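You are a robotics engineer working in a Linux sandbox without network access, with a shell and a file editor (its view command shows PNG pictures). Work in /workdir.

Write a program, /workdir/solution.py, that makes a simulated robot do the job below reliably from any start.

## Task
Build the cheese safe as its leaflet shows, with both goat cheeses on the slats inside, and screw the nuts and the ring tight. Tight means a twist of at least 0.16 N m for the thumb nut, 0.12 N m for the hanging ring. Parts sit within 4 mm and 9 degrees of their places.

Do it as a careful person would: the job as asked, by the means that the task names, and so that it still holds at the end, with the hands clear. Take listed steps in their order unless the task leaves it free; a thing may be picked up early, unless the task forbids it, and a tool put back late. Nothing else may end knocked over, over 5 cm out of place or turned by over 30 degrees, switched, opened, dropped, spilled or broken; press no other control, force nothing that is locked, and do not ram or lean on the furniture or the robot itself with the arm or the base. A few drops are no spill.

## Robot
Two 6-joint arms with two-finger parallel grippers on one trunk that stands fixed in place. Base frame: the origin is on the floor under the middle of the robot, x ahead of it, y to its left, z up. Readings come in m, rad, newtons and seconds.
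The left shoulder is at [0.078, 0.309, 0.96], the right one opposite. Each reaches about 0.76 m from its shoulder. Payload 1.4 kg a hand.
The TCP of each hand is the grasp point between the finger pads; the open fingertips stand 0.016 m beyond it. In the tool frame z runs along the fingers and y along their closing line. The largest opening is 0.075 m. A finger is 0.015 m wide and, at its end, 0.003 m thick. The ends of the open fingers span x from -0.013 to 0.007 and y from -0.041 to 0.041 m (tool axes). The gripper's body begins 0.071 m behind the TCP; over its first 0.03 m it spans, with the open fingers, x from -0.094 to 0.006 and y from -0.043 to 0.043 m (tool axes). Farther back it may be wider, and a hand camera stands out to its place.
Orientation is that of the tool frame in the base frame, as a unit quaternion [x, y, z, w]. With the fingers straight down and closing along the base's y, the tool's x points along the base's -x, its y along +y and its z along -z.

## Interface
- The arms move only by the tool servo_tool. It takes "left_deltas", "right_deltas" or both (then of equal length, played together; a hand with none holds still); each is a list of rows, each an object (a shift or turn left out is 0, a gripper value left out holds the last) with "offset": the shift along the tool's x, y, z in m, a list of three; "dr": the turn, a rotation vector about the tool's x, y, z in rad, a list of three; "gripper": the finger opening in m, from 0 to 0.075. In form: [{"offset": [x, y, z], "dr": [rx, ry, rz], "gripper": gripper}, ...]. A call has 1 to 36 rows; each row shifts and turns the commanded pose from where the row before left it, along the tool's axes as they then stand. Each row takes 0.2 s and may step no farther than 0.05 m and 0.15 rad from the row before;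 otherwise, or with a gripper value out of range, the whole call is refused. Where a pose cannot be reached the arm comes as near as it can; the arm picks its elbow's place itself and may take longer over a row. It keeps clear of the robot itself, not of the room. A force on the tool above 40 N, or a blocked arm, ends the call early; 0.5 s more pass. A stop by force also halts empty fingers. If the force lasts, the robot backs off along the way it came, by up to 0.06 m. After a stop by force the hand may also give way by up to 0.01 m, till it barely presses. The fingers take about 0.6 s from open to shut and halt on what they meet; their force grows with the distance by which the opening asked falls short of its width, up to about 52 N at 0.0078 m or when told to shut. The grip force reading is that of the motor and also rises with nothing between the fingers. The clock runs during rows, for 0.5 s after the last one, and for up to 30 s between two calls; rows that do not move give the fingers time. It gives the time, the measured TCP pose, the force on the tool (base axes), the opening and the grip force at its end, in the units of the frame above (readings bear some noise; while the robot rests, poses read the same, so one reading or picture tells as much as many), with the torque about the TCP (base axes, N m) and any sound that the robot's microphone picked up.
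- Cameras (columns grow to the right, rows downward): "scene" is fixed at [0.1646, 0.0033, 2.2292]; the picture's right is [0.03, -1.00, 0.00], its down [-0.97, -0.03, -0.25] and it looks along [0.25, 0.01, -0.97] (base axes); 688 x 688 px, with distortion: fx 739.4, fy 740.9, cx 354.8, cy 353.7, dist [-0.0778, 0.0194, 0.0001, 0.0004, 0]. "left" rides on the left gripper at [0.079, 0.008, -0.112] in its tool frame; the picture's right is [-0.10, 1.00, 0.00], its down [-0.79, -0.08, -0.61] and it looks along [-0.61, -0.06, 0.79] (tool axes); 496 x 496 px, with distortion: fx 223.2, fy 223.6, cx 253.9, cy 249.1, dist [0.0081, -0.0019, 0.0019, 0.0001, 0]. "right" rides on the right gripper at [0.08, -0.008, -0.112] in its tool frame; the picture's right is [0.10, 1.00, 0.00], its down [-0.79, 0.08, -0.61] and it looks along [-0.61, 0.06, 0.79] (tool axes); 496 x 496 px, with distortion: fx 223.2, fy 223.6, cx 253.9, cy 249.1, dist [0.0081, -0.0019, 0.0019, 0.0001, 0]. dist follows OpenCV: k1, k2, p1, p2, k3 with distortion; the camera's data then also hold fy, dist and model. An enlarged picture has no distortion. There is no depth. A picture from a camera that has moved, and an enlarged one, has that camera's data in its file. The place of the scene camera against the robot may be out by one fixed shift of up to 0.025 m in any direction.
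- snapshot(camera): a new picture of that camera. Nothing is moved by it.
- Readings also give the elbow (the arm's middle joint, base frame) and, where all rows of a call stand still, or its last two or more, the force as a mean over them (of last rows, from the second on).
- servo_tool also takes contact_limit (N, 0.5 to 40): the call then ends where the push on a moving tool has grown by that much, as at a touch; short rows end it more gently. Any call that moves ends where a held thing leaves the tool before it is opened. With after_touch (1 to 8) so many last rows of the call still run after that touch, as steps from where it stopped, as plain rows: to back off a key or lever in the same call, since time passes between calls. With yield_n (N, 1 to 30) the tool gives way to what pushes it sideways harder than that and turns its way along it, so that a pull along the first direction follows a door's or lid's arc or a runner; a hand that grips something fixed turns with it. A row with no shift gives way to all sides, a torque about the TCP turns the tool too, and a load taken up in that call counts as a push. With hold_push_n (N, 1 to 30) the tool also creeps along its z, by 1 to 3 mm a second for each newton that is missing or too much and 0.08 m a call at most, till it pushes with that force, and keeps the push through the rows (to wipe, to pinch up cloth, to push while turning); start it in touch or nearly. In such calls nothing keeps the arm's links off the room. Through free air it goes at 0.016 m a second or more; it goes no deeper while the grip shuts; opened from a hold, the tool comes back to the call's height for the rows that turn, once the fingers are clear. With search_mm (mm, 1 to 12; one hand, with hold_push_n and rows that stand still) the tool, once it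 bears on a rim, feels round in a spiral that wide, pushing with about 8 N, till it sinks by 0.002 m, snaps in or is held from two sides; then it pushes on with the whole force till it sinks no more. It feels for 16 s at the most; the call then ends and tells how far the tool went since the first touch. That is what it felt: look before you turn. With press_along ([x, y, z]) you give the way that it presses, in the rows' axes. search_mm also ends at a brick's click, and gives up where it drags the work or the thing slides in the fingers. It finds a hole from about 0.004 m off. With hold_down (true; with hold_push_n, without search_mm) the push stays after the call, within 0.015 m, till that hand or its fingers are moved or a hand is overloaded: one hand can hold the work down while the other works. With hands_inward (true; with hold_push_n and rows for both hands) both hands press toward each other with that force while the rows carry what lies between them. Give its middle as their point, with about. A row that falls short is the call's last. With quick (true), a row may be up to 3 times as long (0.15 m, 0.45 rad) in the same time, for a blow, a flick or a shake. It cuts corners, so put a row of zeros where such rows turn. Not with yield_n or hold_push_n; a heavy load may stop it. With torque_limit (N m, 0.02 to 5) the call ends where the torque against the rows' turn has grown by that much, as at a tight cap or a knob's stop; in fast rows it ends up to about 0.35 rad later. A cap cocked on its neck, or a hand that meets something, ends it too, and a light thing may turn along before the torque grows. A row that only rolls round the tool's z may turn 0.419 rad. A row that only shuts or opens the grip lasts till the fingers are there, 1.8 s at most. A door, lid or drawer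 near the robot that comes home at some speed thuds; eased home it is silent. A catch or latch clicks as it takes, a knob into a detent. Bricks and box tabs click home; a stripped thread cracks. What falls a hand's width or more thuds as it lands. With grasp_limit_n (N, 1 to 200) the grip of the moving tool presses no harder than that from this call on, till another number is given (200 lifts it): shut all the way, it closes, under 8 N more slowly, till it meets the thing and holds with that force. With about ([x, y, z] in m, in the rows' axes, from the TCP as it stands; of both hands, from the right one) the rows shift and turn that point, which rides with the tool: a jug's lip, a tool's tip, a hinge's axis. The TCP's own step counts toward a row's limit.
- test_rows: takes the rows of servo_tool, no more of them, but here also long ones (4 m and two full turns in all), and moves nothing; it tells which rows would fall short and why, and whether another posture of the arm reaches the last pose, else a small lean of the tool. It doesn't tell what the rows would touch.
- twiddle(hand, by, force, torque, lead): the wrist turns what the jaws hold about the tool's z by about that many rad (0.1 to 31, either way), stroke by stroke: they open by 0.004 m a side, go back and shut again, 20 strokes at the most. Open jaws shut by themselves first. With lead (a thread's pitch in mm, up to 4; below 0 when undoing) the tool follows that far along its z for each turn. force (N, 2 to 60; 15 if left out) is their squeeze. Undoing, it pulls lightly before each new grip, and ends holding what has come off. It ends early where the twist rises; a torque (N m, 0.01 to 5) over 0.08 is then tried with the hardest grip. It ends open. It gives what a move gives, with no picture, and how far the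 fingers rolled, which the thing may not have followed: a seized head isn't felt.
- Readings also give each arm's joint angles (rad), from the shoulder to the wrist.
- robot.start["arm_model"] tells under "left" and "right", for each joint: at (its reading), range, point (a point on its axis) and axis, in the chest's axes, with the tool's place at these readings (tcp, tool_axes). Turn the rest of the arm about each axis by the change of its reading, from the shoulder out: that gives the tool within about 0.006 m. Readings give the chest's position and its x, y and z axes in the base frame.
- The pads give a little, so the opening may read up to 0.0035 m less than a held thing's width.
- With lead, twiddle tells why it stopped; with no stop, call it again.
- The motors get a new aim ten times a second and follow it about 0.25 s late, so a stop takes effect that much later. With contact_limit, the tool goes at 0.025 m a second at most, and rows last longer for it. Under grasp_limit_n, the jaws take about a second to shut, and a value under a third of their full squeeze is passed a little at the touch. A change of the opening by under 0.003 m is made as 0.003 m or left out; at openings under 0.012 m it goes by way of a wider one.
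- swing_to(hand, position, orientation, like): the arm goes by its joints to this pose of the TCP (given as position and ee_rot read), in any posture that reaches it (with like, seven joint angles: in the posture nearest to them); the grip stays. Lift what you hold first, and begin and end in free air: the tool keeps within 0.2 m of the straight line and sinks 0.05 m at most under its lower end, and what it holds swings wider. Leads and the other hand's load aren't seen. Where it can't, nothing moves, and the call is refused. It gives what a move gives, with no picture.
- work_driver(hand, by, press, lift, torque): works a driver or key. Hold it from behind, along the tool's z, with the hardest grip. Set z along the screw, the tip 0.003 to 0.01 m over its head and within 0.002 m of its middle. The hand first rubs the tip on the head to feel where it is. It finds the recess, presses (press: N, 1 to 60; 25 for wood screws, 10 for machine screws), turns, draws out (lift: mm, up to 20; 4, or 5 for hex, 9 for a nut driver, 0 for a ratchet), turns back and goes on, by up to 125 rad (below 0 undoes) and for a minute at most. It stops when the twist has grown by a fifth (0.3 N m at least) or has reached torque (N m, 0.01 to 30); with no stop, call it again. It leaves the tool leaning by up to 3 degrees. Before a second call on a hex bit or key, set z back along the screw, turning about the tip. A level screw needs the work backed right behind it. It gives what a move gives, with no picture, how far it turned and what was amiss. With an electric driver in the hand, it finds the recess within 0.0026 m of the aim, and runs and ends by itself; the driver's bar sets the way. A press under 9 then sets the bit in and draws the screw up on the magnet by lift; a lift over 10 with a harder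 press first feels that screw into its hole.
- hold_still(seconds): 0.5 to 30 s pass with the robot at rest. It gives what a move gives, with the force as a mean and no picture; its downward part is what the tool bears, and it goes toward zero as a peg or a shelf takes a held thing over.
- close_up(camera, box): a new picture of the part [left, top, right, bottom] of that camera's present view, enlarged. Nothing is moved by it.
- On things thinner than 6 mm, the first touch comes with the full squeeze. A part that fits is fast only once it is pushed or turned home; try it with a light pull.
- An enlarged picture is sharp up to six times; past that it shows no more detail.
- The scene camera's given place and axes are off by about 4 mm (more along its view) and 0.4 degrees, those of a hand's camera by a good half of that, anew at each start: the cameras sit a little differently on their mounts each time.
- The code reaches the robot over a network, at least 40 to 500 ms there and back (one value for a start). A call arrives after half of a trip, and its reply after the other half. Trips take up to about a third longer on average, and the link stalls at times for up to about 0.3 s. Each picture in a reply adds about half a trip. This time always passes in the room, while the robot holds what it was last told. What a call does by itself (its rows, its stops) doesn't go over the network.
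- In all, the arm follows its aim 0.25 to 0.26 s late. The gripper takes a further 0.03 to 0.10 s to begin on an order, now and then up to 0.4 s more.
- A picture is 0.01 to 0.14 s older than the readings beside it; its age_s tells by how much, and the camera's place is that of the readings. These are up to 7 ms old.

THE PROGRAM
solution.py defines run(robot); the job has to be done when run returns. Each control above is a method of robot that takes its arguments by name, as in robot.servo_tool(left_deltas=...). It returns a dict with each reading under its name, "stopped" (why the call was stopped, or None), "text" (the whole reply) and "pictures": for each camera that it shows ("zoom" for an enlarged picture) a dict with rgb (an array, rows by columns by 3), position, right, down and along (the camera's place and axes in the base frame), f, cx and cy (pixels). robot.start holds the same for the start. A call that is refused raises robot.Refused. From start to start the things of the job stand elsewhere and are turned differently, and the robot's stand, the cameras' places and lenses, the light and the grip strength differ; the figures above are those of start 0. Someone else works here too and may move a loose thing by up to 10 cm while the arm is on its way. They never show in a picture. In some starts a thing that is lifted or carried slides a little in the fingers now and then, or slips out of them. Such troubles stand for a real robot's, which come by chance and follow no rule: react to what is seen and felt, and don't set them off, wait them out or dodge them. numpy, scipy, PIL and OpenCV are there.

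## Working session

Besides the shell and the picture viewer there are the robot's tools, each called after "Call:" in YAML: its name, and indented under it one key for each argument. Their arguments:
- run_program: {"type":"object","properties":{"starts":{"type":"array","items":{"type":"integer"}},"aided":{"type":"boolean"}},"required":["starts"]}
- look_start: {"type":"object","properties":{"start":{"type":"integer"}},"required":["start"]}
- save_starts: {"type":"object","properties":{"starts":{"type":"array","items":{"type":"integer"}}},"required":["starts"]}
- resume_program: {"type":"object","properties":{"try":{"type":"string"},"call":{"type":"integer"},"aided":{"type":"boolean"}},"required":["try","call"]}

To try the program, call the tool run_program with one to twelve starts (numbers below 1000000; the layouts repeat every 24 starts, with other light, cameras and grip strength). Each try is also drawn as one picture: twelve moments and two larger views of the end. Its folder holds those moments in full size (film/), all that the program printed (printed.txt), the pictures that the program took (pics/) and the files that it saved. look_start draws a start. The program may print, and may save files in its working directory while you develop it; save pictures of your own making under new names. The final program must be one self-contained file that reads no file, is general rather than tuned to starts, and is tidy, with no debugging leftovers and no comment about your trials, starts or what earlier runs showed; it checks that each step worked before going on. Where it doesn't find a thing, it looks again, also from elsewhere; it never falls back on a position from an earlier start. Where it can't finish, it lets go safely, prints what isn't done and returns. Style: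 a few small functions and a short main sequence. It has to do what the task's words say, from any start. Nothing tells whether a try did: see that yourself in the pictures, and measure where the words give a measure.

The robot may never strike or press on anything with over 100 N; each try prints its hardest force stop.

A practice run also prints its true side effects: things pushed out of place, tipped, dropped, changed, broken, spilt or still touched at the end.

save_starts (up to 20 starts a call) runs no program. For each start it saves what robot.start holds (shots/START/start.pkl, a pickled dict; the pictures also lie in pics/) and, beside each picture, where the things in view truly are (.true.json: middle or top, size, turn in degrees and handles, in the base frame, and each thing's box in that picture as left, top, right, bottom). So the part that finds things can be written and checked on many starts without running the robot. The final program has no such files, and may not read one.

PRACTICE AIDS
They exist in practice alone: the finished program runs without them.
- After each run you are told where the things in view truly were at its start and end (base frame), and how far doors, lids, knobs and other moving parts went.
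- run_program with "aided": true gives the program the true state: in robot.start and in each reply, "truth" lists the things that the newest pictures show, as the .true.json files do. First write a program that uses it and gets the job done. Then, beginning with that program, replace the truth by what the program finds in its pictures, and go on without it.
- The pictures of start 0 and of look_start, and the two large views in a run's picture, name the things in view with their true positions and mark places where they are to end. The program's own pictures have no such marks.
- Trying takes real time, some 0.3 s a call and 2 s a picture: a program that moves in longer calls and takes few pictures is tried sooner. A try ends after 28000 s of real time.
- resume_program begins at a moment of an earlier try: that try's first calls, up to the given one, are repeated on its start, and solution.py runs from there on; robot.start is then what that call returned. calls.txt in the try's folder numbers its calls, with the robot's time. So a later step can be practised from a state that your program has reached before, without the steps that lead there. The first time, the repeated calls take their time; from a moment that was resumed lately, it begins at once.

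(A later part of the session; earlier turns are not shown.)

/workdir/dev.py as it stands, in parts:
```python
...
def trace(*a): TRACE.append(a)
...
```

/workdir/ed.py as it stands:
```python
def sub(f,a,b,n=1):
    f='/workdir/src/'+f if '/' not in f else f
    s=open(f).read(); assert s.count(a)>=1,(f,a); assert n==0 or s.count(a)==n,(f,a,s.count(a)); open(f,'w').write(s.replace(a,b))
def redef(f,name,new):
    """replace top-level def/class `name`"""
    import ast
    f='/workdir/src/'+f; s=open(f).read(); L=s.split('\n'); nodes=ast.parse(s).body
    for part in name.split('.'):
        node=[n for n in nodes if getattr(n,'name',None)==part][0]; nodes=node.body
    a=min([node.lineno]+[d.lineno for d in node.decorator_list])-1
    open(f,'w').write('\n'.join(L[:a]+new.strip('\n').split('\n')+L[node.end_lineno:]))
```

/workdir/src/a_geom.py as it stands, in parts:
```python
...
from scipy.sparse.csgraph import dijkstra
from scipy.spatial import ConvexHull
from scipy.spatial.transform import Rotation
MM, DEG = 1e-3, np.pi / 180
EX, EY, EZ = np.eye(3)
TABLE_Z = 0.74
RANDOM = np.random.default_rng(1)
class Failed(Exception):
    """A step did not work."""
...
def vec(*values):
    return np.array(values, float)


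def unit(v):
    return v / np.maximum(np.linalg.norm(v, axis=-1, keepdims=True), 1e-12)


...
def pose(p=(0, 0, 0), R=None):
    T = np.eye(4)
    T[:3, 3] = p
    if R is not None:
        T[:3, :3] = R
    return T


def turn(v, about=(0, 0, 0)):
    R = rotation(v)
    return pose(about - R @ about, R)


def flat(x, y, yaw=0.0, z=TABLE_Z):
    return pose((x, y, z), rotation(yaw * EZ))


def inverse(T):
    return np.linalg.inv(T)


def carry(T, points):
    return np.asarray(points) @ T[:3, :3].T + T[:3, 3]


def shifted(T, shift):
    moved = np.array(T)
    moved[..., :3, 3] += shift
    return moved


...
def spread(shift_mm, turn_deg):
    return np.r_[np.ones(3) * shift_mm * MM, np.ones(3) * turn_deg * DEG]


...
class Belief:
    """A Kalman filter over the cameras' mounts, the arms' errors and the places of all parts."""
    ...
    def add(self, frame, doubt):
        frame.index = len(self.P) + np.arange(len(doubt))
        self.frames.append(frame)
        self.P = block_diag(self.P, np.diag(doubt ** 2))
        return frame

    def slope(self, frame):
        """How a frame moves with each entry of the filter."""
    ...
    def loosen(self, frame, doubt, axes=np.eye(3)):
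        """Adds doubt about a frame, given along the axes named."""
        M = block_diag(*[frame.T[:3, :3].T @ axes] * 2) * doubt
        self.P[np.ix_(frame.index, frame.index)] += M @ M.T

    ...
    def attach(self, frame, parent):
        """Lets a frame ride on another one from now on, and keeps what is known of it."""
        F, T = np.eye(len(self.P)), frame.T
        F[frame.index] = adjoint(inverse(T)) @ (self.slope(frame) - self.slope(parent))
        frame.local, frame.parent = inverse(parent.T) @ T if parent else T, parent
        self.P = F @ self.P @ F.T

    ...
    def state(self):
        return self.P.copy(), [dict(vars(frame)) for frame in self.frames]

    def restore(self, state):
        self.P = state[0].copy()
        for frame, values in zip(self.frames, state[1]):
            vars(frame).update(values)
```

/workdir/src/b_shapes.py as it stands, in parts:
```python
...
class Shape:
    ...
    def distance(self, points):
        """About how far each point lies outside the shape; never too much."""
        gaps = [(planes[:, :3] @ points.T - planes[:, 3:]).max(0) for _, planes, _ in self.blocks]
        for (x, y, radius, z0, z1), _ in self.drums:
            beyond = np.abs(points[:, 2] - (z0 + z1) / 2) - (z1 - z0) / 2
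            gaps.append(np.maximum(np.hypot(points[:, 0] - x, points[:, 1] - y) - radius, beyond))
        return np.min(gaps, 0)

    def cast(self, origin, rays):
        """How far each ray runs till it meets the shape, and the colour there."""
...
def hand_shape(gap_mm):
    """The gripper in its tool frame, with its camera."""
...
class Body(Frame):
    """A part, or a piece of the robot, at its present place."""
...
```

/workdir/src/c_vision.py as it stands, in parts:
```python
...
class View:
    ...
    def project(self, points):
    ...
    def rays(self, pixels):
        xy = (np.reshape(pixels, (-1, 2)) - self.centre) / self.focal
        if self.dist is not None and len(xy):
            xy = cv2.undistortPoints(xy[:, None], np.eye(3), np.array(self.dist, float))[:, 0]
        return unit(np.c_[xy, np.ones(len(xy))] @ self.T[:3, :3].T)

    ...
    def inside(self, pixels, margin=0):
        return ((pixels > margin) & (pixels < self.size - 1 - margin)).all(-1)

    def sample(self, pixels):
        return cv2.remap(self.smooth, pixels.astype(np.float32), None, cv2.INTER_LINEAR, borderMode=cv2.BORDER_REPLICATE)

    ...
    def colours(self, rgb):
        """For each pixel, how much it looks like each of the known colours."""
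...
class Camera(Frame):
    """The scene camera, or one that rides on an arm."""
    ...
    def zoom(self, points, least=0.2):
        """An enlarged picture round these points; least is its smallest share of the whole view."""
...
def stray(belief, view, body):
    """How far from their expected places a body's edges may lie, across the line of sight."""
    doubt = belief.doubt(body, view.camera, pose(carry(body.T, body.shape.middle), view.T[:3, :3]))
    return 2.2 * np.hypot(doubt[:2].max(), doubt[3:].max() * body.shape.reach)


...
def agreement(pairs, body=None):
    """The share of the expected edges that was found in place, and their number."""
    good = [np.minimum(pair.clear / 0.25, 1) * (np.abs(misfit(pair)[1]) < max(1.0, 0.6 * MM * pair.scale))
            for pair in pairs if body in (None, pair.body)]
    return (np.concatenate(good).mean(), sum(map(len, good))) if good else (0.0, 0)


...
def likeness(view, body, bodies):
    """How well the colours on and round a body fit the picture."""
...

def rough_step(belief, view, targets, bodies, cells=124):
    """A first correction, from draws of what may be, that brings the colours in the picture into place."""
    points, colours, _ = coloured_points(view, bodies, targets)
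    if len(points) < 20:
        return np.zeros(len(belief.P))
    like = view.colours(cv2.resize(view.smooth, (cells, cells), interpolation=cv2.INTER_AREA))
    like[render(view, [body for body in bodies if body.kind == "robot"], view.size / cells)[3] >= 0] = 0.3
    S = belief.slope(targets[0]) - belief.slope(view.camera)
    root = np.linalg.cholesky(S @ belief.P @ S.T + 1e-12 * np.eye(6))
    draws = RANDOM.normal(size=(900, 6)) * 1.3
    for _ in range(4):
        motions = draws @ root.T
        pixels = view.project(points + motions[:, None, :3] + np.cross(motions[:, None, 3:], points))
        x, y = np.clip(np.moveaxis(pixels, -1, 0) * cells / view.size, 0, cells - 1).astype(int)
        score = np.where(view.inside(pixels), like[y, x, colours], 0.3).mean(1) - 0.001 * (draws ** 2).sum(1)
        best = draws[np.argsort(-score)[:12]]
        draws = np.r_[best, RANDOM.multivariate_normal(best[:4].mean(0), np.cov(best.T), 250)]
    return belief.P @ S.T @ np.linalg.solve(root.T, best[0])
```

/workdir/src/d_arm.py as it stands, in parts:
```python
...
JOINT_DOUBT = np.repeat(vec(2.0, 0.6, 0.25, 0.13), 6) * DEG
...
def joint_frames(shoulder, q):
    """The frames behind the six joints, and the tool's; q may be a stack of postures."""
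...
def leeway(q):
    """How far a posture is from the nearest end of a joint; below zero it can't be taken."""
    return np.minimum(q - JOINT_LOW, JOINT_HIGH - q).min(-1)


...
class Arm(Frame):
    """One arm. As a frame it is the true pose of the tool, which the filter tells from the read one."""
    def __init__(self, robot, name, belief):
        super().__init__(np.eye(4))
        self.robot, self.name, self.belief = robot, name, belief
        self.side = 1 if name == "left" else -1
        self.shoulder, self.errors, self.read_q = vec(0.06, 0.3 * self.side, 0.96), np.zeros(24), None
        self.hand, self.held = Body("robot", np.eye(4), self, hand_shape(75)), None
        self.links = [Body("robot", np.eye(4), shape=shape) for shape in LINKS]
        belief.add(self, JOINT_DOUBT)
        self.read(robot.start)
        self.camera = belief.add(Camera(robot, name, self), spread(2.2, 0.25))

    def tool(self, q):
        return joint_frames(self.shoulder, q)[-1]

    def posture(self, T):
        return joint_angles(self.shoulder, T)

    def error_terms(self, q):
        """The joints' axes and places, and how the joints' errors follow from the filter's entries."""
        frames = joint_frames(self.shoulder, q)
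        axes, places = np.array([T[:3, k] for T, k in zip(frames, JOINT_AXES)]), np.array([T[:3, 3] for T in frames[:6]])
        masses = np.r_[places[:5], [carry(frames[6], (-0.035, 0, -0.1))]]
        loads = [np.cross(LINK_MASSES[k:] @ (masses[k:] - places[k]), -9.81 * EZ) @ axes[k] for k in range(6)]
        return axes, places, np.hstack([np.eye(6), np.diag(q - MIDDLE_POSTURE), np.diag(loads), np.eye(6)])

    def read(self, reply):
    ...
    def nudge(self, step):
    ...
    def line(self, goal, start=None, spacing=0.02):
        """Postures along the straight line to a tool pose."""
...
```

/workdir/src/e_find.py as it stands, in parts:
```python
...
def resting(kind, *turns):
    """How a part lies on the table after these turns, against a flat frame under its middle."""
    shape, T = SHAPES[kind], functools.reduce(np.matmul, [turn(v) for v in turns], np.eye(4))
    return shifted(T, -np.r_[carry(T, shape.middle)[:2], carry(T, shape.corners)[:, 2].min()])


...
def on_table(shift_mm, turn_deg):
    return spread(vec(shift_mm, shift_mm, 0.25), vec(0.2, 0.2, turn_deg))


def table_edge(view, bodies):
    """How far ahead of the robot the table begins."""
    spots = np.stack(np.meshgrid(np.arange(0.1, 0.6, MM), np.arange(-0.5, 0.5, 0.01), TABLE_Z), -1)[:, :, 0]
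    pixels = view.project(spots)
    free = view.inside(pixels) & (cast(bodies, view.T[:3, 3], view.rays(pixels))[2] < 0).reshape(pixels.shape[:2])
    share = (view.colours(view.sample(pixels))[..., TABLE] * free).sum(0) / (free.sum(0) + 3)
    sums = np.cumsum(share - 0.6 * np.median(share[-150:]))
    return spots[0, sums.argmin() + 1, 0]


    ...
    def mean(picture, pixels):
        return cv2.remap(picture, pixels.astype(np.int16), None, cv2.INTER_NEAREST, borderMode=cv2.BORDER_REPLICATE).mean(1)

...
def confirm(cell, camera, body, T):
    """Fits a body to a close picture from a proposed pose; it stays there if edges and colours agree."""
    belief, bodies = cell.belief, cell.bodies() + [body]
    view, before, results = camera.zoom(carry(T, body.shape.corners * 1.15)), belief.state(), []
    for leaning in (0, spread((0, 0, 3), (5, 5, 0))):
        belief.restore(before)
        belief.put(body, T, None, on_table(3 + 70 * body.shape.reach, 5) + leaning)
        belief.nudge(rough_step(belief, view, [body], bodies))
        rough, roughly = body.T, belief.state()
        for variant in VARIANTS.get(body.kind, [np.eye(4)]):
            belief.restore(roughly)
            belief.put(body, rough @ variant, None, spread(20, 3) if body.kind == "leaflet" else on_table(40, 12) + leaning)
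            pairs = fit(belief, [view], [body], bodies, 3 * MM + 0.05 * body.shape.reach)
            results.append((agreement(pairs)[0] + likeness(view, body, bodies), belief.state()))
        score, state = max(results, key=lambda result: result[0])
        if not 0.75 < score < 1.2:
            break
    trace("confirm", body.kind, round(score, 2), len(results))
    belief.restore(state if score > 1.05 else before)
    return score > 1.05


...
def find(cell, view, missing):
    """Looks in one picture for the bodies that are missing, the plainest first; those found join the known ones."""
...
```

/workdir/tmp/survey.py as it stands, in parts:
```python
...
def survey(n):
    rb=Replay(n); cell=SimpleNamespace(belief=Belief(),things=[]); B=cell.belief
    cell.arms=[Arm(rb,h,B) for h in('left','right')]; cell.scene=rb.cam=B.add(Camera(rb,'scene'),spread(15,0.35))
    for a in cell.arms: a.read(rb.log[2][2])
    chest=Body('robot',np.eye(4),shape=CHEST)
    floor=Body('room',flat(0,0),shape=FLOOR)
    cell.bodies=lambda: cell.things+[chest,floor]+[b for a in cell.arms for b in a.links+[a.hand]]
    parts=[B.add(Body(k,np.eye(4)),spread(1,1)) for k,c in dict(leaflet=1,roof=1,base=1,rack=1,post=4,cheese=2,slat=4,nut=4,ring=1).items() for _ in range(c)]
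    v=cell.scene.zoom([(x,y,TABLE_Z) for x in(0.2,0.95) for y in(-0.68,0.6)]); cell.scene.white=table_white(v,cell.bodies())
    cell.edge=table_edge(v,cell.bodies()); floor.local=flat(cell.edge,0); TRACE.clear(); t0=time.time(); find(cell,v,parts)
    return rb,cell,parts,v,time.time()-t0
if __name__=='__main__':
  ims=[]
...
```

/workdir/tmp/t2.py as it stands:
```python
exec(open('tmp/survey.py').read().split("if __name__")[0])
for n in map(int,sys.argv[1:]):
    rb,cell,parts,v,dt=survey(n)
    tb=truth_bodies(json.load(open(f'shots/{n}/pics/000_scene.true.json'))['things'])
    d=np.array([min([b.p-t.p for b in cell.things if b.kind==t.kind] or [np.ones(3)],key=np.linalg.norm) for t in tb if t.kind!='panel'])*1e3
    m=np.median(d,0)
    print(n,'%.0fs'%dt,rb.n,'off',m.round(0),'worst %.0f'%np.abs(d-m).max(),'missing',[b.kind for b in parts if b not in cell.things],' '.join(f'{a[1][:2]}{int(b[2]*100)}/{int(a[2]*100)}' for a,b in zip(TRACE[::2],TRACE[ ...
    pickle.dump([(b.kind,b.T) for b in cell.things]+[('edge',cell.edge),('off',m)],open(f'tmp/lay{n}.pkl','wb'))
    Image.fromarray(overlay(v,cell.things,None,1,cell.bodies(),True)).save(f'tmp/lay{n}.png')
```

View /workdir/tmp/a.png

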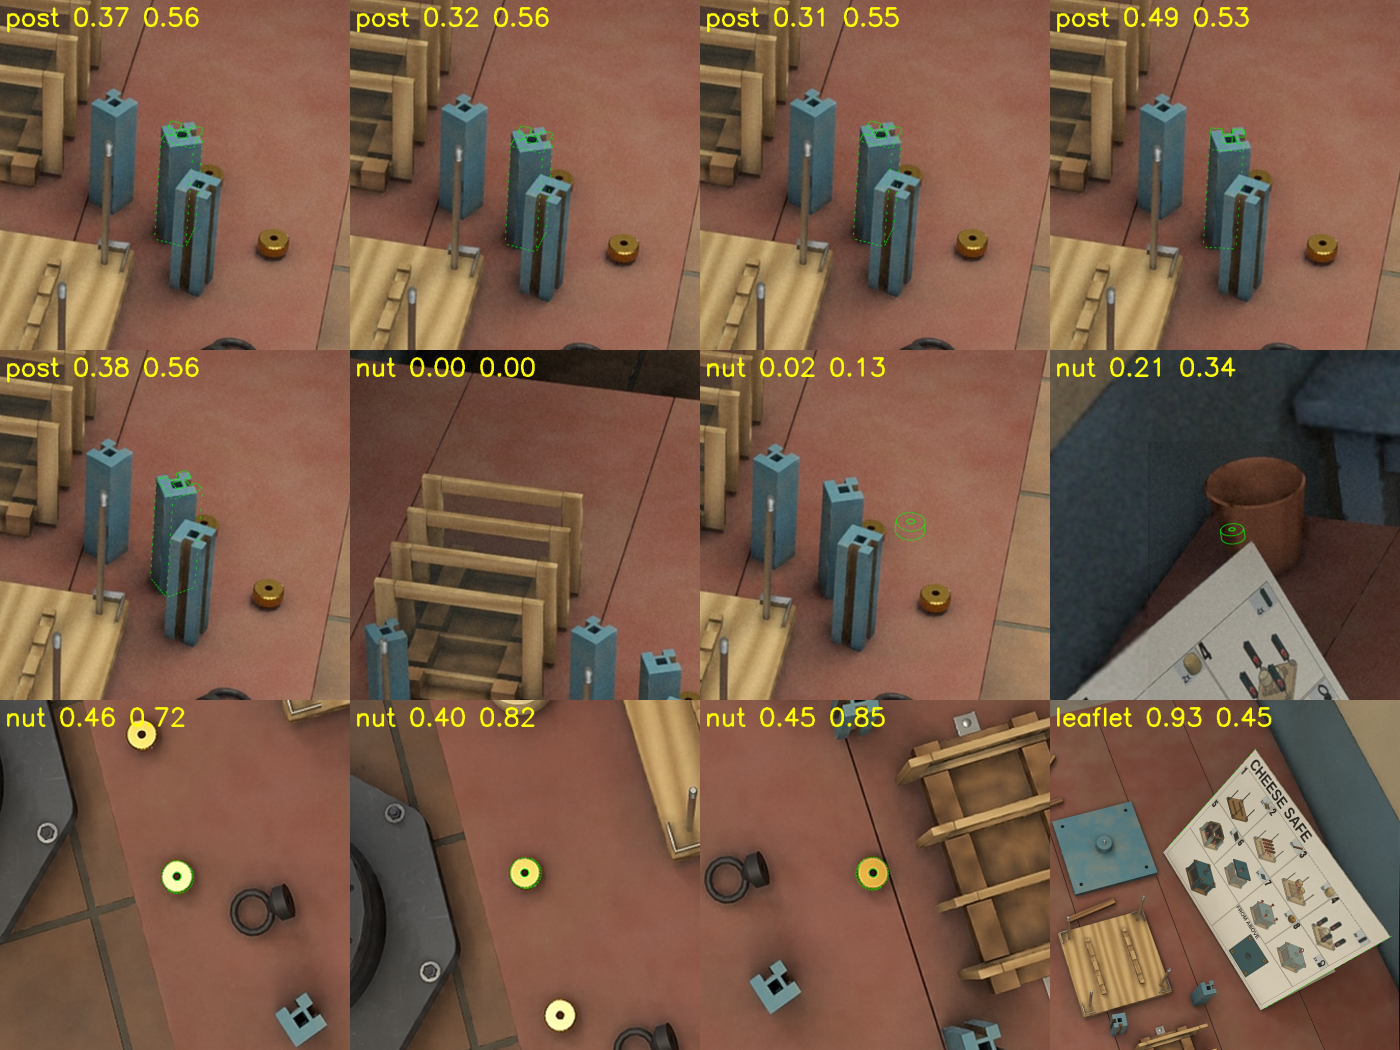

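```bash
cd /workdir; cat > src/f_ways.py <<'E'
# ---------------------------------------------------------------- free ways

FAR = 0.03


def table_gaps(shape, poses):
    return (poses[..., 2, :3] @ shape.corners.T).min(-1) + poses[..., 2, 3] - TABLE_Z


def gaps(shape, poses, bodies):
    """For each pose of a shape: how near it comes to the bodies, up to FAR. The robot counts as 15 mm nearer."""
    result, middles, back = np.full(len(poses), FAR), poses[:, :3, :3] @ shape.middle + poses[:, :3, 3], inverse(poses)
    for body in bodies:
        T, extra = body.T, 15 * MM * (body.kind == "robot")
        off = np.abs(carry(inverse(T), middles) - body.shape.middle) - (body.shape.high - body.shape.low) / 2
        near = np.flatnonzero(np.linalg.norm(np.maximum(off, 0), axis=1) < shape.reach + FAR)
        for some in np.array_split(near, len(near) // 100 + 1):
            D = (back[some] @ T).astype(np.float32)
            points = D[:, :3, :3] @ body.shape.skin.T.astype(np.float32) + D[:, :3, 3:]
            room = ((shape.high - shape.low) / 2 + FAR + extra).astype(np.float32)[:, None]
            which, number = np.nonzero((np.abs(points - shape.middle.astype(np.float32)[:, None]) < room).all(1))
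            if len(which):
                np.minimum.at(result, some[which], shape.distance(points[which, :, number]) - extra)
    return result


def clearance(arm, postures, bodies, hand=None):
    """For each posture: how near the arm, its hand and its load come to the bodies and the table."""
    frames = joint_frames(arm.shoulder, postures)
    movers = [(hand or arm.hand.shape, frames[6]), (LINKS[1], frames[2]), (LINKS[2], frames[3])]
    if arm.held and not hand:
        movers.append((arm.held.shape, frames[6] @ arm.held.local))
    return np.min([np.minimum(gaps(shape, poses, bodies), table_gaps(shape, poses)) for shape, poses in movers], 0)


def is_free(cell, arm, first, last, ends):
    """Whether the arm gets from one posture to another; near the route's ends it may pass as closely as there."""
    postures = np.linspace(first, last, int(np.abs(last - first).max() / 0.035) + 3)
    tools = arm.tool(postures)
    places = tools[:, :3, 3]
    need = np.min([np.minimum(0.02, gap - MM + 0.08 * np.linalg.norm(places - end, axis=1)) for end, gap in ends], 0)
    if arm.held and places[:, 0].min() < min(cell.edge + 0.03, *(end[0] - MM for end, _ in ends)):
        return False
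    return all((clearance(arm, postures[k::3], cell.obstacles(arm)) >= need[k::3]).all() for k in range(3))


def way_points(cell, arm, first, last):
    """Postures over both ends of a route, and others that lie more or less between them."""
    lifted = np.array([shifted(arm.tool(q), rise * EZ + back * unit((arm.shoulder - arm.tool(q)[:3, 3]) * (1, 1, 0)))
                       for q in (first, last) for rise, back in ((0.03, 0), (0.06, 0.01), (0.11, 0), (0.11, 0.06), (0.17, 0.1), (0.03, 0.08))])
    blends = first + RANDOM.uniform(0, 1, (60, 1)) * (last - first)
    noise = RANDOM.normal(size=(60, 3)) * (0.25, 0.35, 0.25) - (0, 0.35, 0)
    blends[:, :4] += np.c_[noise, -noise[:, 1:].sum(1)]
    postures = np.clip(np.r_[arm.posture(lifted), blends], JOINT_LOW + 0.05, JOINT_HIGH - 0.05)
    return postures[clearance(arm, postures, cell.obstacles(arm)) > np.where(np.arange(len(postures)) < len(lifted), 0.004, 0.02)]


def cheapest_path(costs, sources, ends):
    """The cheapest chain of nodes from one of the sources to one of the ends."""
    totals, before, _ = dijkstra(np.where(np.isfinite(costs), costs + 1e-9, 0), indices=sources, return_predecessors=True, min_only=True)
    path = [min(ends, key=totals.__getitem__)]
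    while before[path[0]] >= 0:
        path.insert(0, before[path[0]])
    return path if len(path) > 1 else None


def route(cell, arm, goal):
    """Postures that lead to the goal clear of everything, or None."""
    nodes = np.array([arm.q, goal])
    ends = list(zip(arm.tool(nodes)[:, :3, 3], clearance(arm, nodes, cell.obstacles(arm))))
    if ends[1][1] < 0:
        return None
    if is_free(cell, arm, *nodes, ends):
        return [goal]
    nodes = np.r_[nodes, way_points(cell, arm, *nodes)]
    places, checked = arm.tool(nodes)[:, :3, 3], set()
    costs = np.abs(nodes - nodes[:, None]).max(-1) + 4 * np.linalg.norm(places - places[:, None], axis=-1) + 0.15
    costs[0, 1] = np.inf
    while len(checked) < 250 and (path := cheapest_path(costs, [0], [1])):
        for a, b in zip(path, path[1:]):
            if (a, b) not in checked and not is_free(cell, arm, nodes[a], nodes[b], ends):
                costs[a, b] = np.inf
            checked.add((a, b))
            if costs[a, b] == np.inf:
                break
        else:
            return nodes[path[1:]]
    return None


def viewpoint(cell, arm, points, distance, across=None, shun=()):
    """A posture from which the arm's camera sees these points; across names a line of sight to differ from."""
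    postures = np.r_[[arm.q], RANDOM.uniform(JOINT_LOW + 0.15, JOINT_HIGH - 0.15, (30000, 6)) * (0.6, 1, 1, 1, 0.8, 0.8)]
    cameras = arm.tool(postures) @ arm.camera.local
    sight = points.mean(0) - cameras[:, :3, 3]
    x, y, z = np.einsum("ni,nij->jn", unit(sight), cameras[:, :3, :3])
    cost = np.abs(np.linalg.norm(sight, axis=1) - distance) / 0.08 + 0.3 * np.abs(postures - arm.q).max(1)
    cost += np.where((z > 0) & (np.hypot(x * 0.7, y + 0.35) < 0.25), 0, np.inf)
    if across is None:
        cost += 2 * unit(sight)[:, 2]
    else:
        cost += 3 * (unit(sight * (1, 1, 0)) @ unit(across * (1, 1, 0))) ** 2 + 3 * np.abs(unit(sight)[:, 2] + 0.35)
    cost[0] -= 0.7
    best = np.argsort(cost)[:min(80, np.isfinite(cost).sum())]
    bodies = cell.obstacles(arm)
    best = best[clearance(arm, postures[best], bodies + list(shun)) > FAR - MM] if len(best) else best
    for number in best[:40]:
        origin = cameras[number, :3, 3]
        depth = cast(bodies, origin, unit(points - origin))[0]
        cost[number] += 8 * (depth < np.linalg.norm(points - origin, axis=1) - 0.02).mean()
    return postures[min(best[:40], key=cost.__getitem__)] if len(best) else None


E
cat > src/g_grips.py <<'E'
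# ---------------------------------------------------------------- grips, and chains of them

def yaws(count, span=2 * np.pi):
    return np.array([turn(k * span / count * EZ) for k in range(count)])


def flipped(turns, axis, height):
    return np.r_[turns, turns @ turn(np.pi * unit(axis), height * MM * EZ)]


# The turns that leave each part as it is.
SAME = dict(slat=yaws(2), cheese=flipped(yaws(24), EX, 15.7), post=flipped(yaws(1), EX + EY, 50), panel=flipped(yaws(2), EX, 49.5),
            roof=yaws(4), nut=yaws(24), ring=yaws(2))
# Where each part is pinched: x and z of the spot, closing line, width, how far past the TCP the spot lies (mm), and a cost.
PINCHES = dict(
    slat=[(x, z, EY, 12, 11, abs(x) / 40 + (z - 9) / 5) for x in (-22, 0, 22) for z in (9, 11, 12.5)],
    cheese=[(0, z, EY, 56, 5, (z - 17) / 10) for z in (17, 22)],
    post=[(0, z, side * EY, 26, 9, 0.5 * (z == 50)) for z in (12, 26, 50, 74, 88) for side in SIGNS],
    panel=[(x, 91, EY, 6, 7, abs(x) / 80) for x in (-42, -20, 0, 20, 42)],
    roof=[(0, z, R[:3, 1], 36, 9, (z - 23) / 10) for z in (23, 25.5) for R in yaws(6, np.pi / 2)],
    nut=[(0, z, EY, 24, 11.5, (z - 9.5) / 4) for z in (9.5, 11, 12.5)],
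    ring=[(0, z, axis, 26, 11, 0.3) for z in (8, 11) for axis in (EX, EY)] + [(0, 30, EX, 35.5, depth, 0.5) for depth in (8, 13)]
    + [(0, 42, EY, 6, 5, 0)])
HOVER = 0.04


@functools.cache
def grips(kind):
    """The tool poses, in the part's frame, that hold it without the hand touching it elsewhere."""
    found = []
    for x, z, axis, width, depth, cost in PINCHES[kind]:
        upright = pose(vec(x, 0, z) * MM, np.array([np.cross(EZ, axis), axis, -EZ]).T)
        tools = np.array([upright @ turn(angle * EY) @ pose(-depth * MM * EZ) for angle in np.arange(0, 360, 7.5) * DEG])
        clear = gaps(hand_shape(round(width) + 6), tools, [Body(kind, np.eye(4))]) > 1.5 * MM
        found += [(tool, width * MM, cost) for tool in tools[clear]]
    return SimpleNamespace(**dict(zip(("tools", "widths", "costs"), map(np.array, zip(*found)))))


def tightness(room, scale):
    return np.where(room > 0.15 * scale, 3 * np.exp(-np.maximum(room, 0) / scale), np.inf)


class Spot:
    """A pose at which a part is taken or left, with the cost of each grip there, by arm and equal turn."""

    def __init__(self, cell, part, T, rise=HOVER, after=None):
        self.cell, self.part, self.T, self.rise, self.after, self.checked = cell, part, T, rise, after or self, False
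        self.tools = (T @ SAME[part.kind])[:, None] @ grips(part.kind).tools
        self.postures = np.array([arm.posture(self.tools) for arm in cell.arms])
        lifted = np.array([arm.posture(shifted(self.tools, rise * EZ)) for arm in cell.arms])
        self.costs = grips(part.kind).costs / 2 + tightness(np.minimum(leeway(self.postures), leeway(lifted)), 0.1)
        self.costs += 0.5 * (1 + self.tools[..., 2, 2])
        self.rough = self.costs + tightness(table_gaps(hand_shape(40), self.tools), 4 * MM)

    @property
    def cost(self):
        return (self.costs if self.checked else self.rough).min(1)

    def check(self):
        """Adds what it costs to pass close by the other things."""
        if self.checked:
            return
        widths, others = grips(self.part.kind).widths, [body for body in self.cell.things if body is not self.part] + [self.cell.chest]
        self.costs[~np.isfinite(self.rough)], self.checked = np.inf, True
        for (number, arm), width in itertools.product(enumerate(self.cell.arms), np.unique(widths)):
            some = np.isfinite(self.costs[number]) & (widths == width)
            if some.any():
                room = clearance(arm, self.postures[number][some], others, hand_shape(round(width / MM) + 12))
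                self.costs[number][some] += tightness(room, 4 * MM)


def free_places(cell, part, count=10):
    """Places on the table with room for the part, spread out, and outside the ground that is kept free."""
    grid = np.array([(x, y, TABLE_Z) for x in np.arange(cell.edge + 0.05, 0.62, 0.02) for y in np.arange(-0.54, 0.55, 0.02) if x > 0.24])
    taken = np.vstack([carry(body.T, body.shape.skin[::3]) for body in cell.things + cell.kept_free if body is not part])
    room = cKDTree(taken[:, :2]).query(grid[:, :2])[0] - np.linalg.norm(part.shape.high[:2] - part.shape.low[:2]) / 2
    merit = np.where(room > 0.022, np.minimum(room, 0.07) - 0.12 * grid[:, 0] - 0.03 * np.abs(grid[:, 1]), -np.inf)
    places = []
    while len(places) < count and merit.max() > -np.inf:
        places.append(grid[merit.argmax()])
        merit[np.linalg.norm(grid - places[-1], axis=1) < 0.075] = -np.inf
    return places


def rest_spots(cell, part):
    """Where a part may be set down to be taken anew. A ring that is let go at a slant settles upright."""
    spots, count = [], dict(post=12, ring=8, slat=6, roof=3).get(part.kind, 1)
    for place, yaw in itertools.product(free_places(cell, part), np.arange(count) * (2 * np.pi / count) * (1.02 if count < 8 else 1)):
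        frame = flat(*place[:2], yaw)
        spots += [Spot(cell, part, frame @ resting(part.kind))] if part.kind != "panel" else []
        if part.kind == "ring":
            upright = spots[-1]
            spots += [Spot(cell, part, frame @ resting("ring", slant * DEG * EX), after=upright) for slant in (-18, -25)]
            spots += [Spot(cell, part, frame @ LOOKS["ring"][1][0][0])]
    return spots


def cheapest_chain(sources, rests, goals, direct=True):
    """The cheapest chain of spots from a source to a goal, with one grip from each to the next."""
    spots, first, last = sources + rests + goals, len(sources), len(sources) + len(rests)
    arrive, leave = (np.array([spot.cost.ravel() for spot in some]) for some in (spots, [spot.after for spot in spots]))
    costs = np.array([(row + arrive).min(1) + 3 for row in leave])
    while True:
        costs[:, :first] = costs[last:] = np.inf
        costs[:first, last:] += 0 if direct else np.inf
        path = cheapest_path(costs, range(first), range(last, len(spots)))
        unchecked = [k for k in path or () if not (spots[k].checked and spots[k].after.checked) and (direct or k < last)]
        if not unchecked:
            return ([spots[k] for k in path], costs[path[:-1], path[1:]].sum()) if path else (None, np.inf)
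        for k in unchecked:
            spots[k].check()
            spots[k].after.check()
            arrive[k], leave[k] = spots[k].cost.ravel(), spots[k].after.cost.ravel()
            costs[k], costs[:, k] = (leave[k] + arrive).min(1) + 3, (leave + arrive[k]).min(1) + 3


def first_leg(cell, parts, goals, rise, direct=True):
    """The next carry that brings one of the parts nearer to one of the goals, or to its goal if one grip does."""
    sources = [Spot(cell, part, part.T) for part in parts]
    ends = [Spot(cell, parts[0], goal, rise) for goal in goals]
    chain, cost = cheapest_chain(sources, [], ends) if direct else (None, np.inf)
    if cost > 9.5:
        chain, cost = cheapest_chain(sources, rest_spots(cell, parts[0]), ends, direct)
    if chain is None:
        return None
    source, target = chain[:2]
    number, grip = np.unravel_index((source.cost + target.cost).argmin(), source.cost.shape)
    here, there = (spot.tools[spot.costs[number, :, grip].argmin(), grip] for spot in (source, target))
    hold = inverse(source.T) @ here
    trace("leg", source.part.kind, cell.arms[number].name, len(chain) - 1, round(cost, 1), "pitch", *(round(np.arccos(-T[2, 2]) / DEG) for T in (here, there)))
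    return SimpleNamespace(part=source.part, arm=cell.arms[number], hold=hold, width=grips(source.part.kind).widths[grip],
                           target=there @ inverse(hold), goal=ends.index(target) if target in ends else None, cost=cost, length=len(chain) - 1)


E
python3 - <<'E'
from ed import *
sub('a_geom.py',"from scipy.spatial import ConvexHull","from scipy.spatial import ConvexHull, cKDTree")
E
export OMP_NUM_THREADS=1 OPENBLAS_NUM_THREADS=1; (python3 tmp/t2.py $(seq 0 11) > tmp/o1.txt 2>&1 &) ; python3 tmp/t2.py $(seq 12 23) > tmp/o2.txt 2>&1; sleep 15; cat tmp/o1.txt tmp/o2.txt
```

```text
0 19s 20 off [-4. 40.  0.] worst 28 missing [] 
1 29s 19 off [-19.  30.   0.] worst 420 missing ['post', 'post', 'post', 'nut', 'nut'] ch50/99 po32/40 po32/35 po31/37
2 15s 20 off [6. 6. 0.] worst 3 missing [] 
3 22s 20 off [ 6. 13.  0.] worst 2 missing [] nu43/115
4 19s 20 off [5. 9. 0.] worst 1 missing [] 
5 19s 20 off [11. 15.  0.] worst 1 missing [] 
6 20s 20 off [-4. -5.  0.] worst 2 missing [] 
7 18s 20 off [-18.  -2.   0.] worst 2 missing [] nu54/119
8 21s 20 off [  6. -17.   0.] worst 3 missing [] 
9 22s 22 off [-19.   7.   0.] worst 201 missing ['nut'] le48/121 nu63/124 nu38/100 nu24/38 nu23/39 ri40/107
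10 20s 20 off [-2. -3.  0.] worst 2 missing [] sl64/120 sl62/121 sl62/124
11 22s 20 off [-8.  5.  0.] worst 1 missing [] 
12 29s 20 off [-2.  9.  0.] worst 2 missing [] le52/120
13 22s 20 off [ 9. 14.  0.] worst 5 missing [] nu72/121 nu67/121
14 19s 21 off [17. 13.  0.] worst 101 missing [] nu73/105
15 26s 21 off [-2. 16.  0.] worst 7 missing ['nut'] po52/85 nu47/105 nu31/124
16 28s 25 off [12. 16. -0.] worst 82 missing ['post', 'post', 'nut'] po47/85 po46/96 po48/92 po45/93 po45/91 nu40/0 nu26/16 nu25/52
17 20s 20 off [8. 8. 0.] worst 3 missing [] 
18 23s 20 off [  7. -18.   0.] worst 3 missing [] 
19 24s 20 off [17. 17.  0.] worst 3 missing [] sl57/114 nu71/123
20 21s 20 off [-6. -9.  0.] worst 4 missing [] nu67/120 ri43/109
21 18s 20 off [-13.   1.  -0.] worst 2 missing [] nu77/118
22 18s 20 off [7. 2. 0.] worst 1 missing [] 
23 20s 21 off [2. 2. 0.] worst 4 missing [] le52/124 ri37/98 ri36/119
```

```bash
cd /workdir; python3 - <<'E'
from ed import *
sub('c_vision.py',"def rough_step(belief, view, targets, bodies, cells=124):","def rough_step(belief, view, targets, bodies, alone=False, cells=124):")
sub('c_vision.py',"S = belief.slope(targets[0]) - belief.slope(view.camera)\n    root","S = belief.slope(targets[0]) - belief.slope(None if alone else view.camera)\n    root")
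sub('e_find.py',"rough_step(belief, view, [body], bodies))","rough_step(belief, view, [body], bodies, alone=True))")
sub('e_find.py',"        rough, roughly = body.T, belief.state()\n","        rough = body.T\n")
sub('e_find.py',"belief.restore(roughly)","belief.restore(before)")
E
export OMP_NUM_THREADS=1 OPENBLAS_NUM_THREADS=1; (python3 tmp/t2.py $(seq 0 11) > tmp/o1.txt 2>&1 &) ; python3 tmp/t2.py $(seq 12 23) > tmp/o2.txt 2>&1; sleep 15; cat tmp/o1.txt tmp/o2.txt | cut -c1-150
```

```text
0 17s 20 off [-14.  15.  -0.] worst 4 missing [] 
1 25s 19 off [-12.  17.   0.] worst 421 missing ['post', 'post', 'post', 'nut', 'nut'] ch50/94 po33/25 po33/34 po33/34
2 17s 20 off [6. 4. 0.] worst 2 missing [] 
3 21s 20 off [-0. 12.  0.] worst 1 missing [] nu43/109
4 20s 20 off [-9. 11.  0.] worst 2 missing [] 
5 19s 20 off [-3. 12.  0.] worst 1 missing [] 
6 22s 21 off [-12. -12.   0.] worst 2 missing [] nu72/101
7 21s 20 off [-15.  -6.   0.] worst 1 missing [] nu55/124
8 25s 21 off [ 3. -9. -0.] worst 4 missing [] ri43/85 ri40/106
9 23s 22 off [-15.  12.   0.] worst 201 missing ['nut'] le48/119 nu63/123 nu38/105 nu25/23 nu24/35
10 23s 20 off [-5. -3.  0.] worst 2 missing [] sl64/120
11 28s 20 off [-12.   3.   0.] worst 1 missing [] sl66/121
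12 27s 20 off [-11.   4.   0.] worst 2 missing [] 
13 22s 20 off [ 1. 12.  0.] worst 3 missing [] 
14 21s 20 off [14. 10. -0.] worst 3 missing [] po57/111 ch65/124 nu73/123
15 23s 21 off [-10.  10.  -0.] worst 4 missing [] po52/84 po52/124 nu47/107 nu31/114
16 29s 24 off [  6. -14.   0.] worst 157 missing ['post'] le48/124 po47/92 po45/90 po48/103 po43/94 po41/97
17 23s 20 off [ 6. 10. -0.] worst 2 missing [] 
18 23s 20 off [ -2. -10.   0.] worst 2 missing [] le61/123 ch66/122 nu68/123
19 23s 20 off [ 0. 10. -0.] worst 2 missing [] sl58/119
20 19s 20 off [-0. -8.  0.] worst 3 missing [] nu67/118
21 19s 20 off [-15.  -9.  -0.] worst 1 missing [] nu77/121
22 21s 20 off [ 3. -2. -0.] worst 1 missing [] 
23 18s 20 off [ 2. -8.  0.] worst 3 missing [] le52/124
```

```bash
cd /workdir; cat > src/h_cell.py <<'E'
# ---------------------------------------------------------------- the robot at its table

STOCK = dict(leaflet=1, roof=1, base=1, rack=1, post=4, cheese=2, slat=4, nut=4, ring=1)


class Cell:
    """The robot, the things that it knows of, and the plain moves and looks."""

    def __init__(self, robot):
        self.robot, self.belief, self.things, self.kept_free = robot, Belief(), [], []
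        self.arms = [Arm(robot, name, self.belief) for name in ("left", "right")]
        self.scene = self.belief.add(Camera(robot, "scene"), spread(15, 0.35))
        self.chest, self.floor = Body("robot", np.eye(4), shape=CHEST), Body("room", flat(0, 0), shape=FLOOR)
        self.stock = [self.belief.add(Body(kind, np.eye(4)), spread(1, 1)) for kind, count in STOCK.items() for _ in range(count)]
        self.base = next(body for body in self.stock if body.kind == "base")

    @property
    def edge(self):
        return self.floor.p[0]

    def other(self, arm):
        return self.arms[arm is self.arms[0]]

    def bodies(self):
        return self.things + [self.chest, self.floor] + [body for arm in self.arms for body in arm.bodies]

    def obstacles(self, arm):
        return [body for body in self.things if body is not arm.held] + [self.chest] + self.other(arm).bodies

    def loose(self, kind):
        return [body for body in self.things if body.kind == kind and body.seat is None]

    def unpack_rack(self):
        """From now on the panels count as things of their own."""
        rack, = self.loose("rack")
        rack.shape = EMPTY_RACK
        for y, z in RACK_SLOTS:
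            panel = self.belief.add(Body("panel", pose(vec(0, y, z) * MM), rack), spread((1.5, 0.7, 0.2), (0.7, 0.2, 0.3)))
            self.belief.attach(panel, None)
            self.things.append(panel)
            self.stock.append(panel)

    def send(self, rows, **options):
        """Plays rows, given by arm, and tells why they were stopped."""
        count = max(map(len, rows.values()))
        for first in range(0, count, 36):
            deltas = {arm.name + "_deltas": (own + [{}] * (count - len(own)))[first:first + 36] for arm, own in rows.items()}
            reply = self.robot.servo_tool(**deltas, **options)
            for arm in self.arms:
                arm.read(reply)
            trace("sent", rows, reply)
            if reply["stopped"]:
                return reply["stopped"]
        return None

    def move(self, arm, postures, speed=1.0, gap=None):
        """Takes the arm through postures in free air; the fingers go to gap on the way."""
        if leeway(np.array(postures)).min() < -0.08:
            raise Failed(f"the {arm.name} arm does not reach that far")
        rows = arm.rows(postures, speed)
        if gap is not None:
            rows[0]["gripper"] = gap
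        stopped = self.send({arm: rows})
        if arm.held and arm.gap < 0.5 * arm.width - MM:
            raise Failed(f"the {arm.held.kind} has slipped out")
        if stopped:
            raise Failed(f"the {arm.name} arm was stopped: {stopped}")

    def slide(self, arm, tool, speed=0.5, gap=None):
        self.move(arm, arm.line(tool), speed, gap)

    def travel(self, arm, goal, gap=None):
        """Goes to a posture by a free way; the other arm gives way if it has to."""
        way = route(self, arm, goal)
        if way is None and not self.other(arm).parked:
            self.park(self.other(arm))
            way = route(self, arm, goal)
        if way is None:
            raise Failed(f"no free way for the {arm.name} arm")
        if np.abs(np.array(way) - arm.q).max() > 0.01 or gap is not None:
            self.move(arm, way, 0.8 if arm.held else 1.0, gap)

    def park(self, arm):
        way = None if arm.parked else route(self, arm, arm.park)
        if way is not None:
            self.move(arm, way)

    def make_room(self, arm, tools):
        """Sends the other arm away if it is near the hand at any of these poses."""
        if clearance(arm, arm.posture(np.array(tools)), self.other(arm).bodies, hand_shape(75))[0] < FAR - MM:
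            self.park(self.other(arm))

    def look(self, cameras, subjects, points=None):
        """Takes a close picture with each camera and corrects what is believed. Tells whether the subjects were there."""
        points = np.vstack([carry(body.T, body.shape.corners) for body in subjects]) if points is None else points
        views, bodies, belief = [camera.zoom(points, 0.17 if camera is self.scene else 0.4) for camera in cameras], self.bodies(), self.belief
        before = belief.state()
        for widen in (0, 1):
            step = np.zeros(len(belief.P))
            for body in subjects if widen else ():
                belief.loosen(body, spread(5, 5) if body is not self.base else on_table(8, 3))
            for body in subjects:
                if stray(belief, views[0], body) > 9 * MM:
                    step += (rough := rough_step(belief, views[0], [body] if widen or len(subjects) < 3 else subjects, bodies))
                    belief.nudge(rough)
                    if len(subjects) >= 3:
                        break
            belief.nudge(-step)
            pairs = fit(belief, views, self.things, bodies, first_step=step)
            scores = [agreement(pairs, body)[0] + max(likeness(view, body, bodies) for view in views) for body in subjects]
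            trace("look", views, subjects, scores, widen)
            if (min if len(subjects) < 3 else np.median)(scores) > 0.95:
                return True
            belief.restore(before)
        return False


E
python3 - <<'E'
from ed import *
sub('d_arm.py',"""        belief.add(self, JOINT_DOUBT)
""","""        self.bodies, self.park, self.width = self.links + [self.hand], vec(1.7 * self.side, -0.1, 1.55, 1.2, 0, 0), None
        belief.add(self, JOINT_DOUBT)
""")
sub('d_arm.py',"""    def tool(self, q):""","""    @property
    def parked(self):
        return np.abs(self.q - self.park).max() < 0.2

    def tool(self, q):""")
E
cat > tmp/mock.py <<'E'
exec(open('/workdir/dev.py').read())
def mock(n):
    cell=Cell(SimpleNamespace(start=pickle.load(open(f'/workdir/shots/{n}/start.pkl','rb'))))
    L=pickle.load(open(f'/workdir/tmp/lay{n}.pkl','rb')); off=L[-1][1]*MM*(1,1,0); cell.floor.local=flat(L[-2][1]-off[0],0)
    for k,T in L[:-2]:
        b=next(b for b in cell.stock if b.kind==k and b not in cell.things); b.local=shifted(T,-off); cell.things.append(b)
    cell.unpack_rack()
    for a in cell.arms: a.read_q=a.park; a.terms=a.error_terms(a.park); a.nudge(0)
    return cell
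E
cat > tmp/t3.py <<'E'
exec(open('tmp/mock.py').read())
print({k:len(grips(k).tools) for k in PINCHES})
for n in range(24):
    c=mock(n); t0=time.time(); out=[]
    for b in c.things:
        if b.kind in PINCHES:
            s=Spot(c,b,b.T,0.11 if b.kind=='panel' else HOVER); s.check(); m=s.cost.min()
            if m>3.6: out.append('%s(%.2f,%.2f)r%.2f:%.1f/%.1f'%(b.kind,*b.p[:2],min(np.linalg.norm((b.p-a.shoulder)[:2]) for a in c.arms),m,s.rough.min()))
    print(n,'base',c.base.p[:2].round(2),'edge %.2f'%c.edge,'%.0fs'%(time.time()-t0),' '.join(out),flush=True)
E
export OMP_NUM_THREADS=1 OPENBLAS_NUM_THREADS=1; python3 tmp/t3.py
```

```text
{'slat': 404, 'cheese': 96, 'post': 428, 'panel': 127, 'roof': 200, 'nut': 144, 'ring': 275}
0 base [ 0.62 -0.05] edge 0.35 1s post(0.80,-0.42)r0.75:inf/inf
1 base [ 0.42 -0.2 ] edge 0.19 1s ring(0.61,-0.35)r0.55:inf/0.8
2 base [ 0.62 -0.  ] edge 0.38 1s 
3 base [ 0.57 -0.1 ] edge 0.33 1s post(0.72,-0.23)r0.66:inf/0.2
4 base [ 0.57 -0.05] edge 0.32 1s 
5 base [ 0.62 -0.1 ] edge 0.37 1s 
6 base [ 0.62 -0.1 ] edge 0.38 1s ring(0.63,-0.51)r0.60:inf/1.1
7 base [ 0.57 -0.15] edge 0.32 1s post(0.69,-0.56)r0.68:inf/0.3
8 base [ 0.57 -0.05] edge 0.24 1s 
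9 base [ 0.57 -0.1 ] edge 0.27 1s nut(0.77,-0.11)r0.74:inf/inf
10 base [ 0.57 -0.1 ] edge 0.22 1s 
11 base [ 0.57 -0.  ] edge 0.19 1s 
12 base [0.57 0.05] edge 0.24 1s nut(0.70,0.08)r0.68:inf/2.2
13 base [ 0.57 -0.05] edge 0.16 1s 
14 base [ 0.57 -0.1 ] edge 0.27 1s nut(0.70,0.04)r0.69:inf/2.0
15 base [ 0.57 -0.15] edge 0.23 1s 
16 base [ 0.57 -0.05] edge 0.31 1s 
17 base [ 0.57 -0.05] edge 0.27 1s post(0.72,-0.38)r0.67:inf/0.3
18 base [ 0.57 -0.15] edge 0.23 1s 
19 base [ 0.62 -0.  ] edge 0.33 1s ring(0.47,-0.07)r0.47:inf/0.6
20 base [ 0.57 -0.15] edge 0.30 1s post(0.67,-0.29)r0.61:inf/0.2
21 base [ 0.57 -0.05] edge 0.30 1s post(0.72,-0.14)r0.68:inf/0.4 post(0.75,-0.07)r0.72:inf/0.4
22 base [ 0.57 -0.15] edge 0.18 1s 
23 base [ 0.42 -0.2 ] edge 0.17 1s slat(0.28,-0.07)r0.32:inf/0.8 ring(0.35,-0.37)r0.30:inf/0.5 nut(0.17,-0.05)r0.27:inf/0.8
```

```bash
cd /workdir; python3 - <<'E'
from ed import *
redef('e_find.py','table_edge','''
def table_edge(view, bodies):
    """How far ahead of the robot the table begins."""
    spots = np.stack(np.meshgrid(np.arange(0.1, 0.6, MM), np.arange(-0.5, 0.5, 0.01), TABLE_Z), -1)[:, :, 0]
    pixels = view.project(spots)
    hidden = cast([body for body in bodies if body.kind == "robot"], view.T[:3, 3], view.rays(pixels))[2].reshape(pixels.shape[:2]) >= 0
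    share = np.percentile(view.colours(view.sample(pixels))[..., TABLE] * (view.inside(pixels) & ~hidden), 65, axis=0)
    return spots[0, np.cumsum(share - 0.8 * np.percentile(share, 85)).argmin() + 1, 0]
''')
sub('g_grips.py',"post=[(0, z, side * EY, 26, 9, 0.5 * (z == 50)) for z in (12, 26, 50, 74, 88) for side in SIGNS],",
 "post=[(0, z, side * EY, 26, 9, cost) for z, cost in ((3, 1.5), (12, 0), (26, 0), (50, 0.5), (74, 0), (88, 0), (97, 1.5)) for side in SIGNS],")
sub('tmp/mock.py',"    cell.unpack_rack()","    cell.unpack_rack(); cell.floor.local=flat(cell.base.p[0]-.25,0)")
E
cat > tmp/t1.py <<'E'
src=open('tmp/survey.py').read().split("if __name__")[0].replace("find(cell,v,parts)","pass"); exec(src)
o=[]
for n in range(24):
    rb,cell,parts,v,dt=survey(n); L=pickle.load(open(f'tmp/lay{n}.pkl','rb')); o.append(cell.edge-[T for k,T in L if k=='base'][0][0,3])
print((np.array(o)*1e3).round())
E
cat > tmp/t3.py <<'E'
exec(open('tmp/mock.py').read())
def best(c,b):
    s=Spot(c,b,b.T,0.11 if b.kind=='panel' else HOVER); s.check(); return s.cost.min(),s.rough.min()
for n in range(24):
    c=mock(n); out=[]
    for b in list(c.things):
        if b.kind in PINCHES:
            m,r=best(c,b)
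            if m>3.6:
                o='%s(%.2f,%.2f)r%.2f:%.1f/%.1f'%(b.kind,*b.p[:2],min(np.linalg.norm((b.p-a.shoulder)[:2]) for a in c.arms),m,r)
                allt=c.things
                for x in allt:
                    if x is not b and np.linalg.norm(x.p-b.p)<.3:
                        c.things=[t for t in allt if t is not x]; k=best(c,b)[0]
                        if k<min(m-.5,9): o+=' -%s:%.1f'%(x.kind,k)
                c.things=allt; out.append(o)
    if out: print(n,'base',c.base.p[:2].round(2),' | '.join(out),flush=True)
E
export OMP_NUM_THREADS=1 OPENBLAS_NUM_THREADS=1; python3 tmp/t1.py & python3 tmp/t3.py; wait
```

```text
0 base [ 0.62 -0.05] post(0.80,-0.42)r0.75:inf/inf
1 base [ 0.42 -0.2 ] ring(0.61,-0.35)r0.55:inf/0.8 -panel:0.8
6 base [ 0.62 -0.1 ] ring(0.63,-0.51)r0.60:inf/1.1 -panel:1.1
7 base [ 0.57 -0.15] post(0.69,-0.56)r0.68:inf/0.3 -panel:0.3
9 base [ 0.57 -0.1 ] nut(0.77,-0.11)r0.74:inf/inf
[-245. -231. -241. -241. -245. -252. -236. -252. -243. -249. -248. -246. -236. -251. -244. -251. -257. -248. -246. -242. -250. -246. -244. -244.]
12 base [0.57 0.05] nut(0.70,0.08)r0.68:inf/2.2 -base:2.2
14 base [ 0.57 -0.1 ] nut(0.70,0.04)r0.69:inf/2.0 -roof:2.0
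17 base [ 0.57 -0.05] post(0.72,-0.38)r0.67:inf/0.3 -panel:1.6
19 base [ 0.62 -0.  ] ring(0.47,-0.07)r0.47:inf/0.6 -base:0.6 -post:2.4 -post:0.6
20 base [ 0.57 -0.15] post(0.67,-0.29)r0.61:inf/0.2 -base:0.2 -panel:3.6
21 base [ 0.57 -0.05] post(0.72,-0.14)r0.68:inf/0.4 -base:3.9 -panel:0.9 | post(0.75,-0.07)r0.72:inf/0.4 -base:1.1
23 base [ 0.42 -0.2 ] slat(0.28,-0.07)r0.32:inf/0.8 -base:0.9 | ring(0.35,-0.37)r0.30:inf/0.5 -panel:0.6 | nut(0.17,-0.05)r0.27:inf/0.8
```

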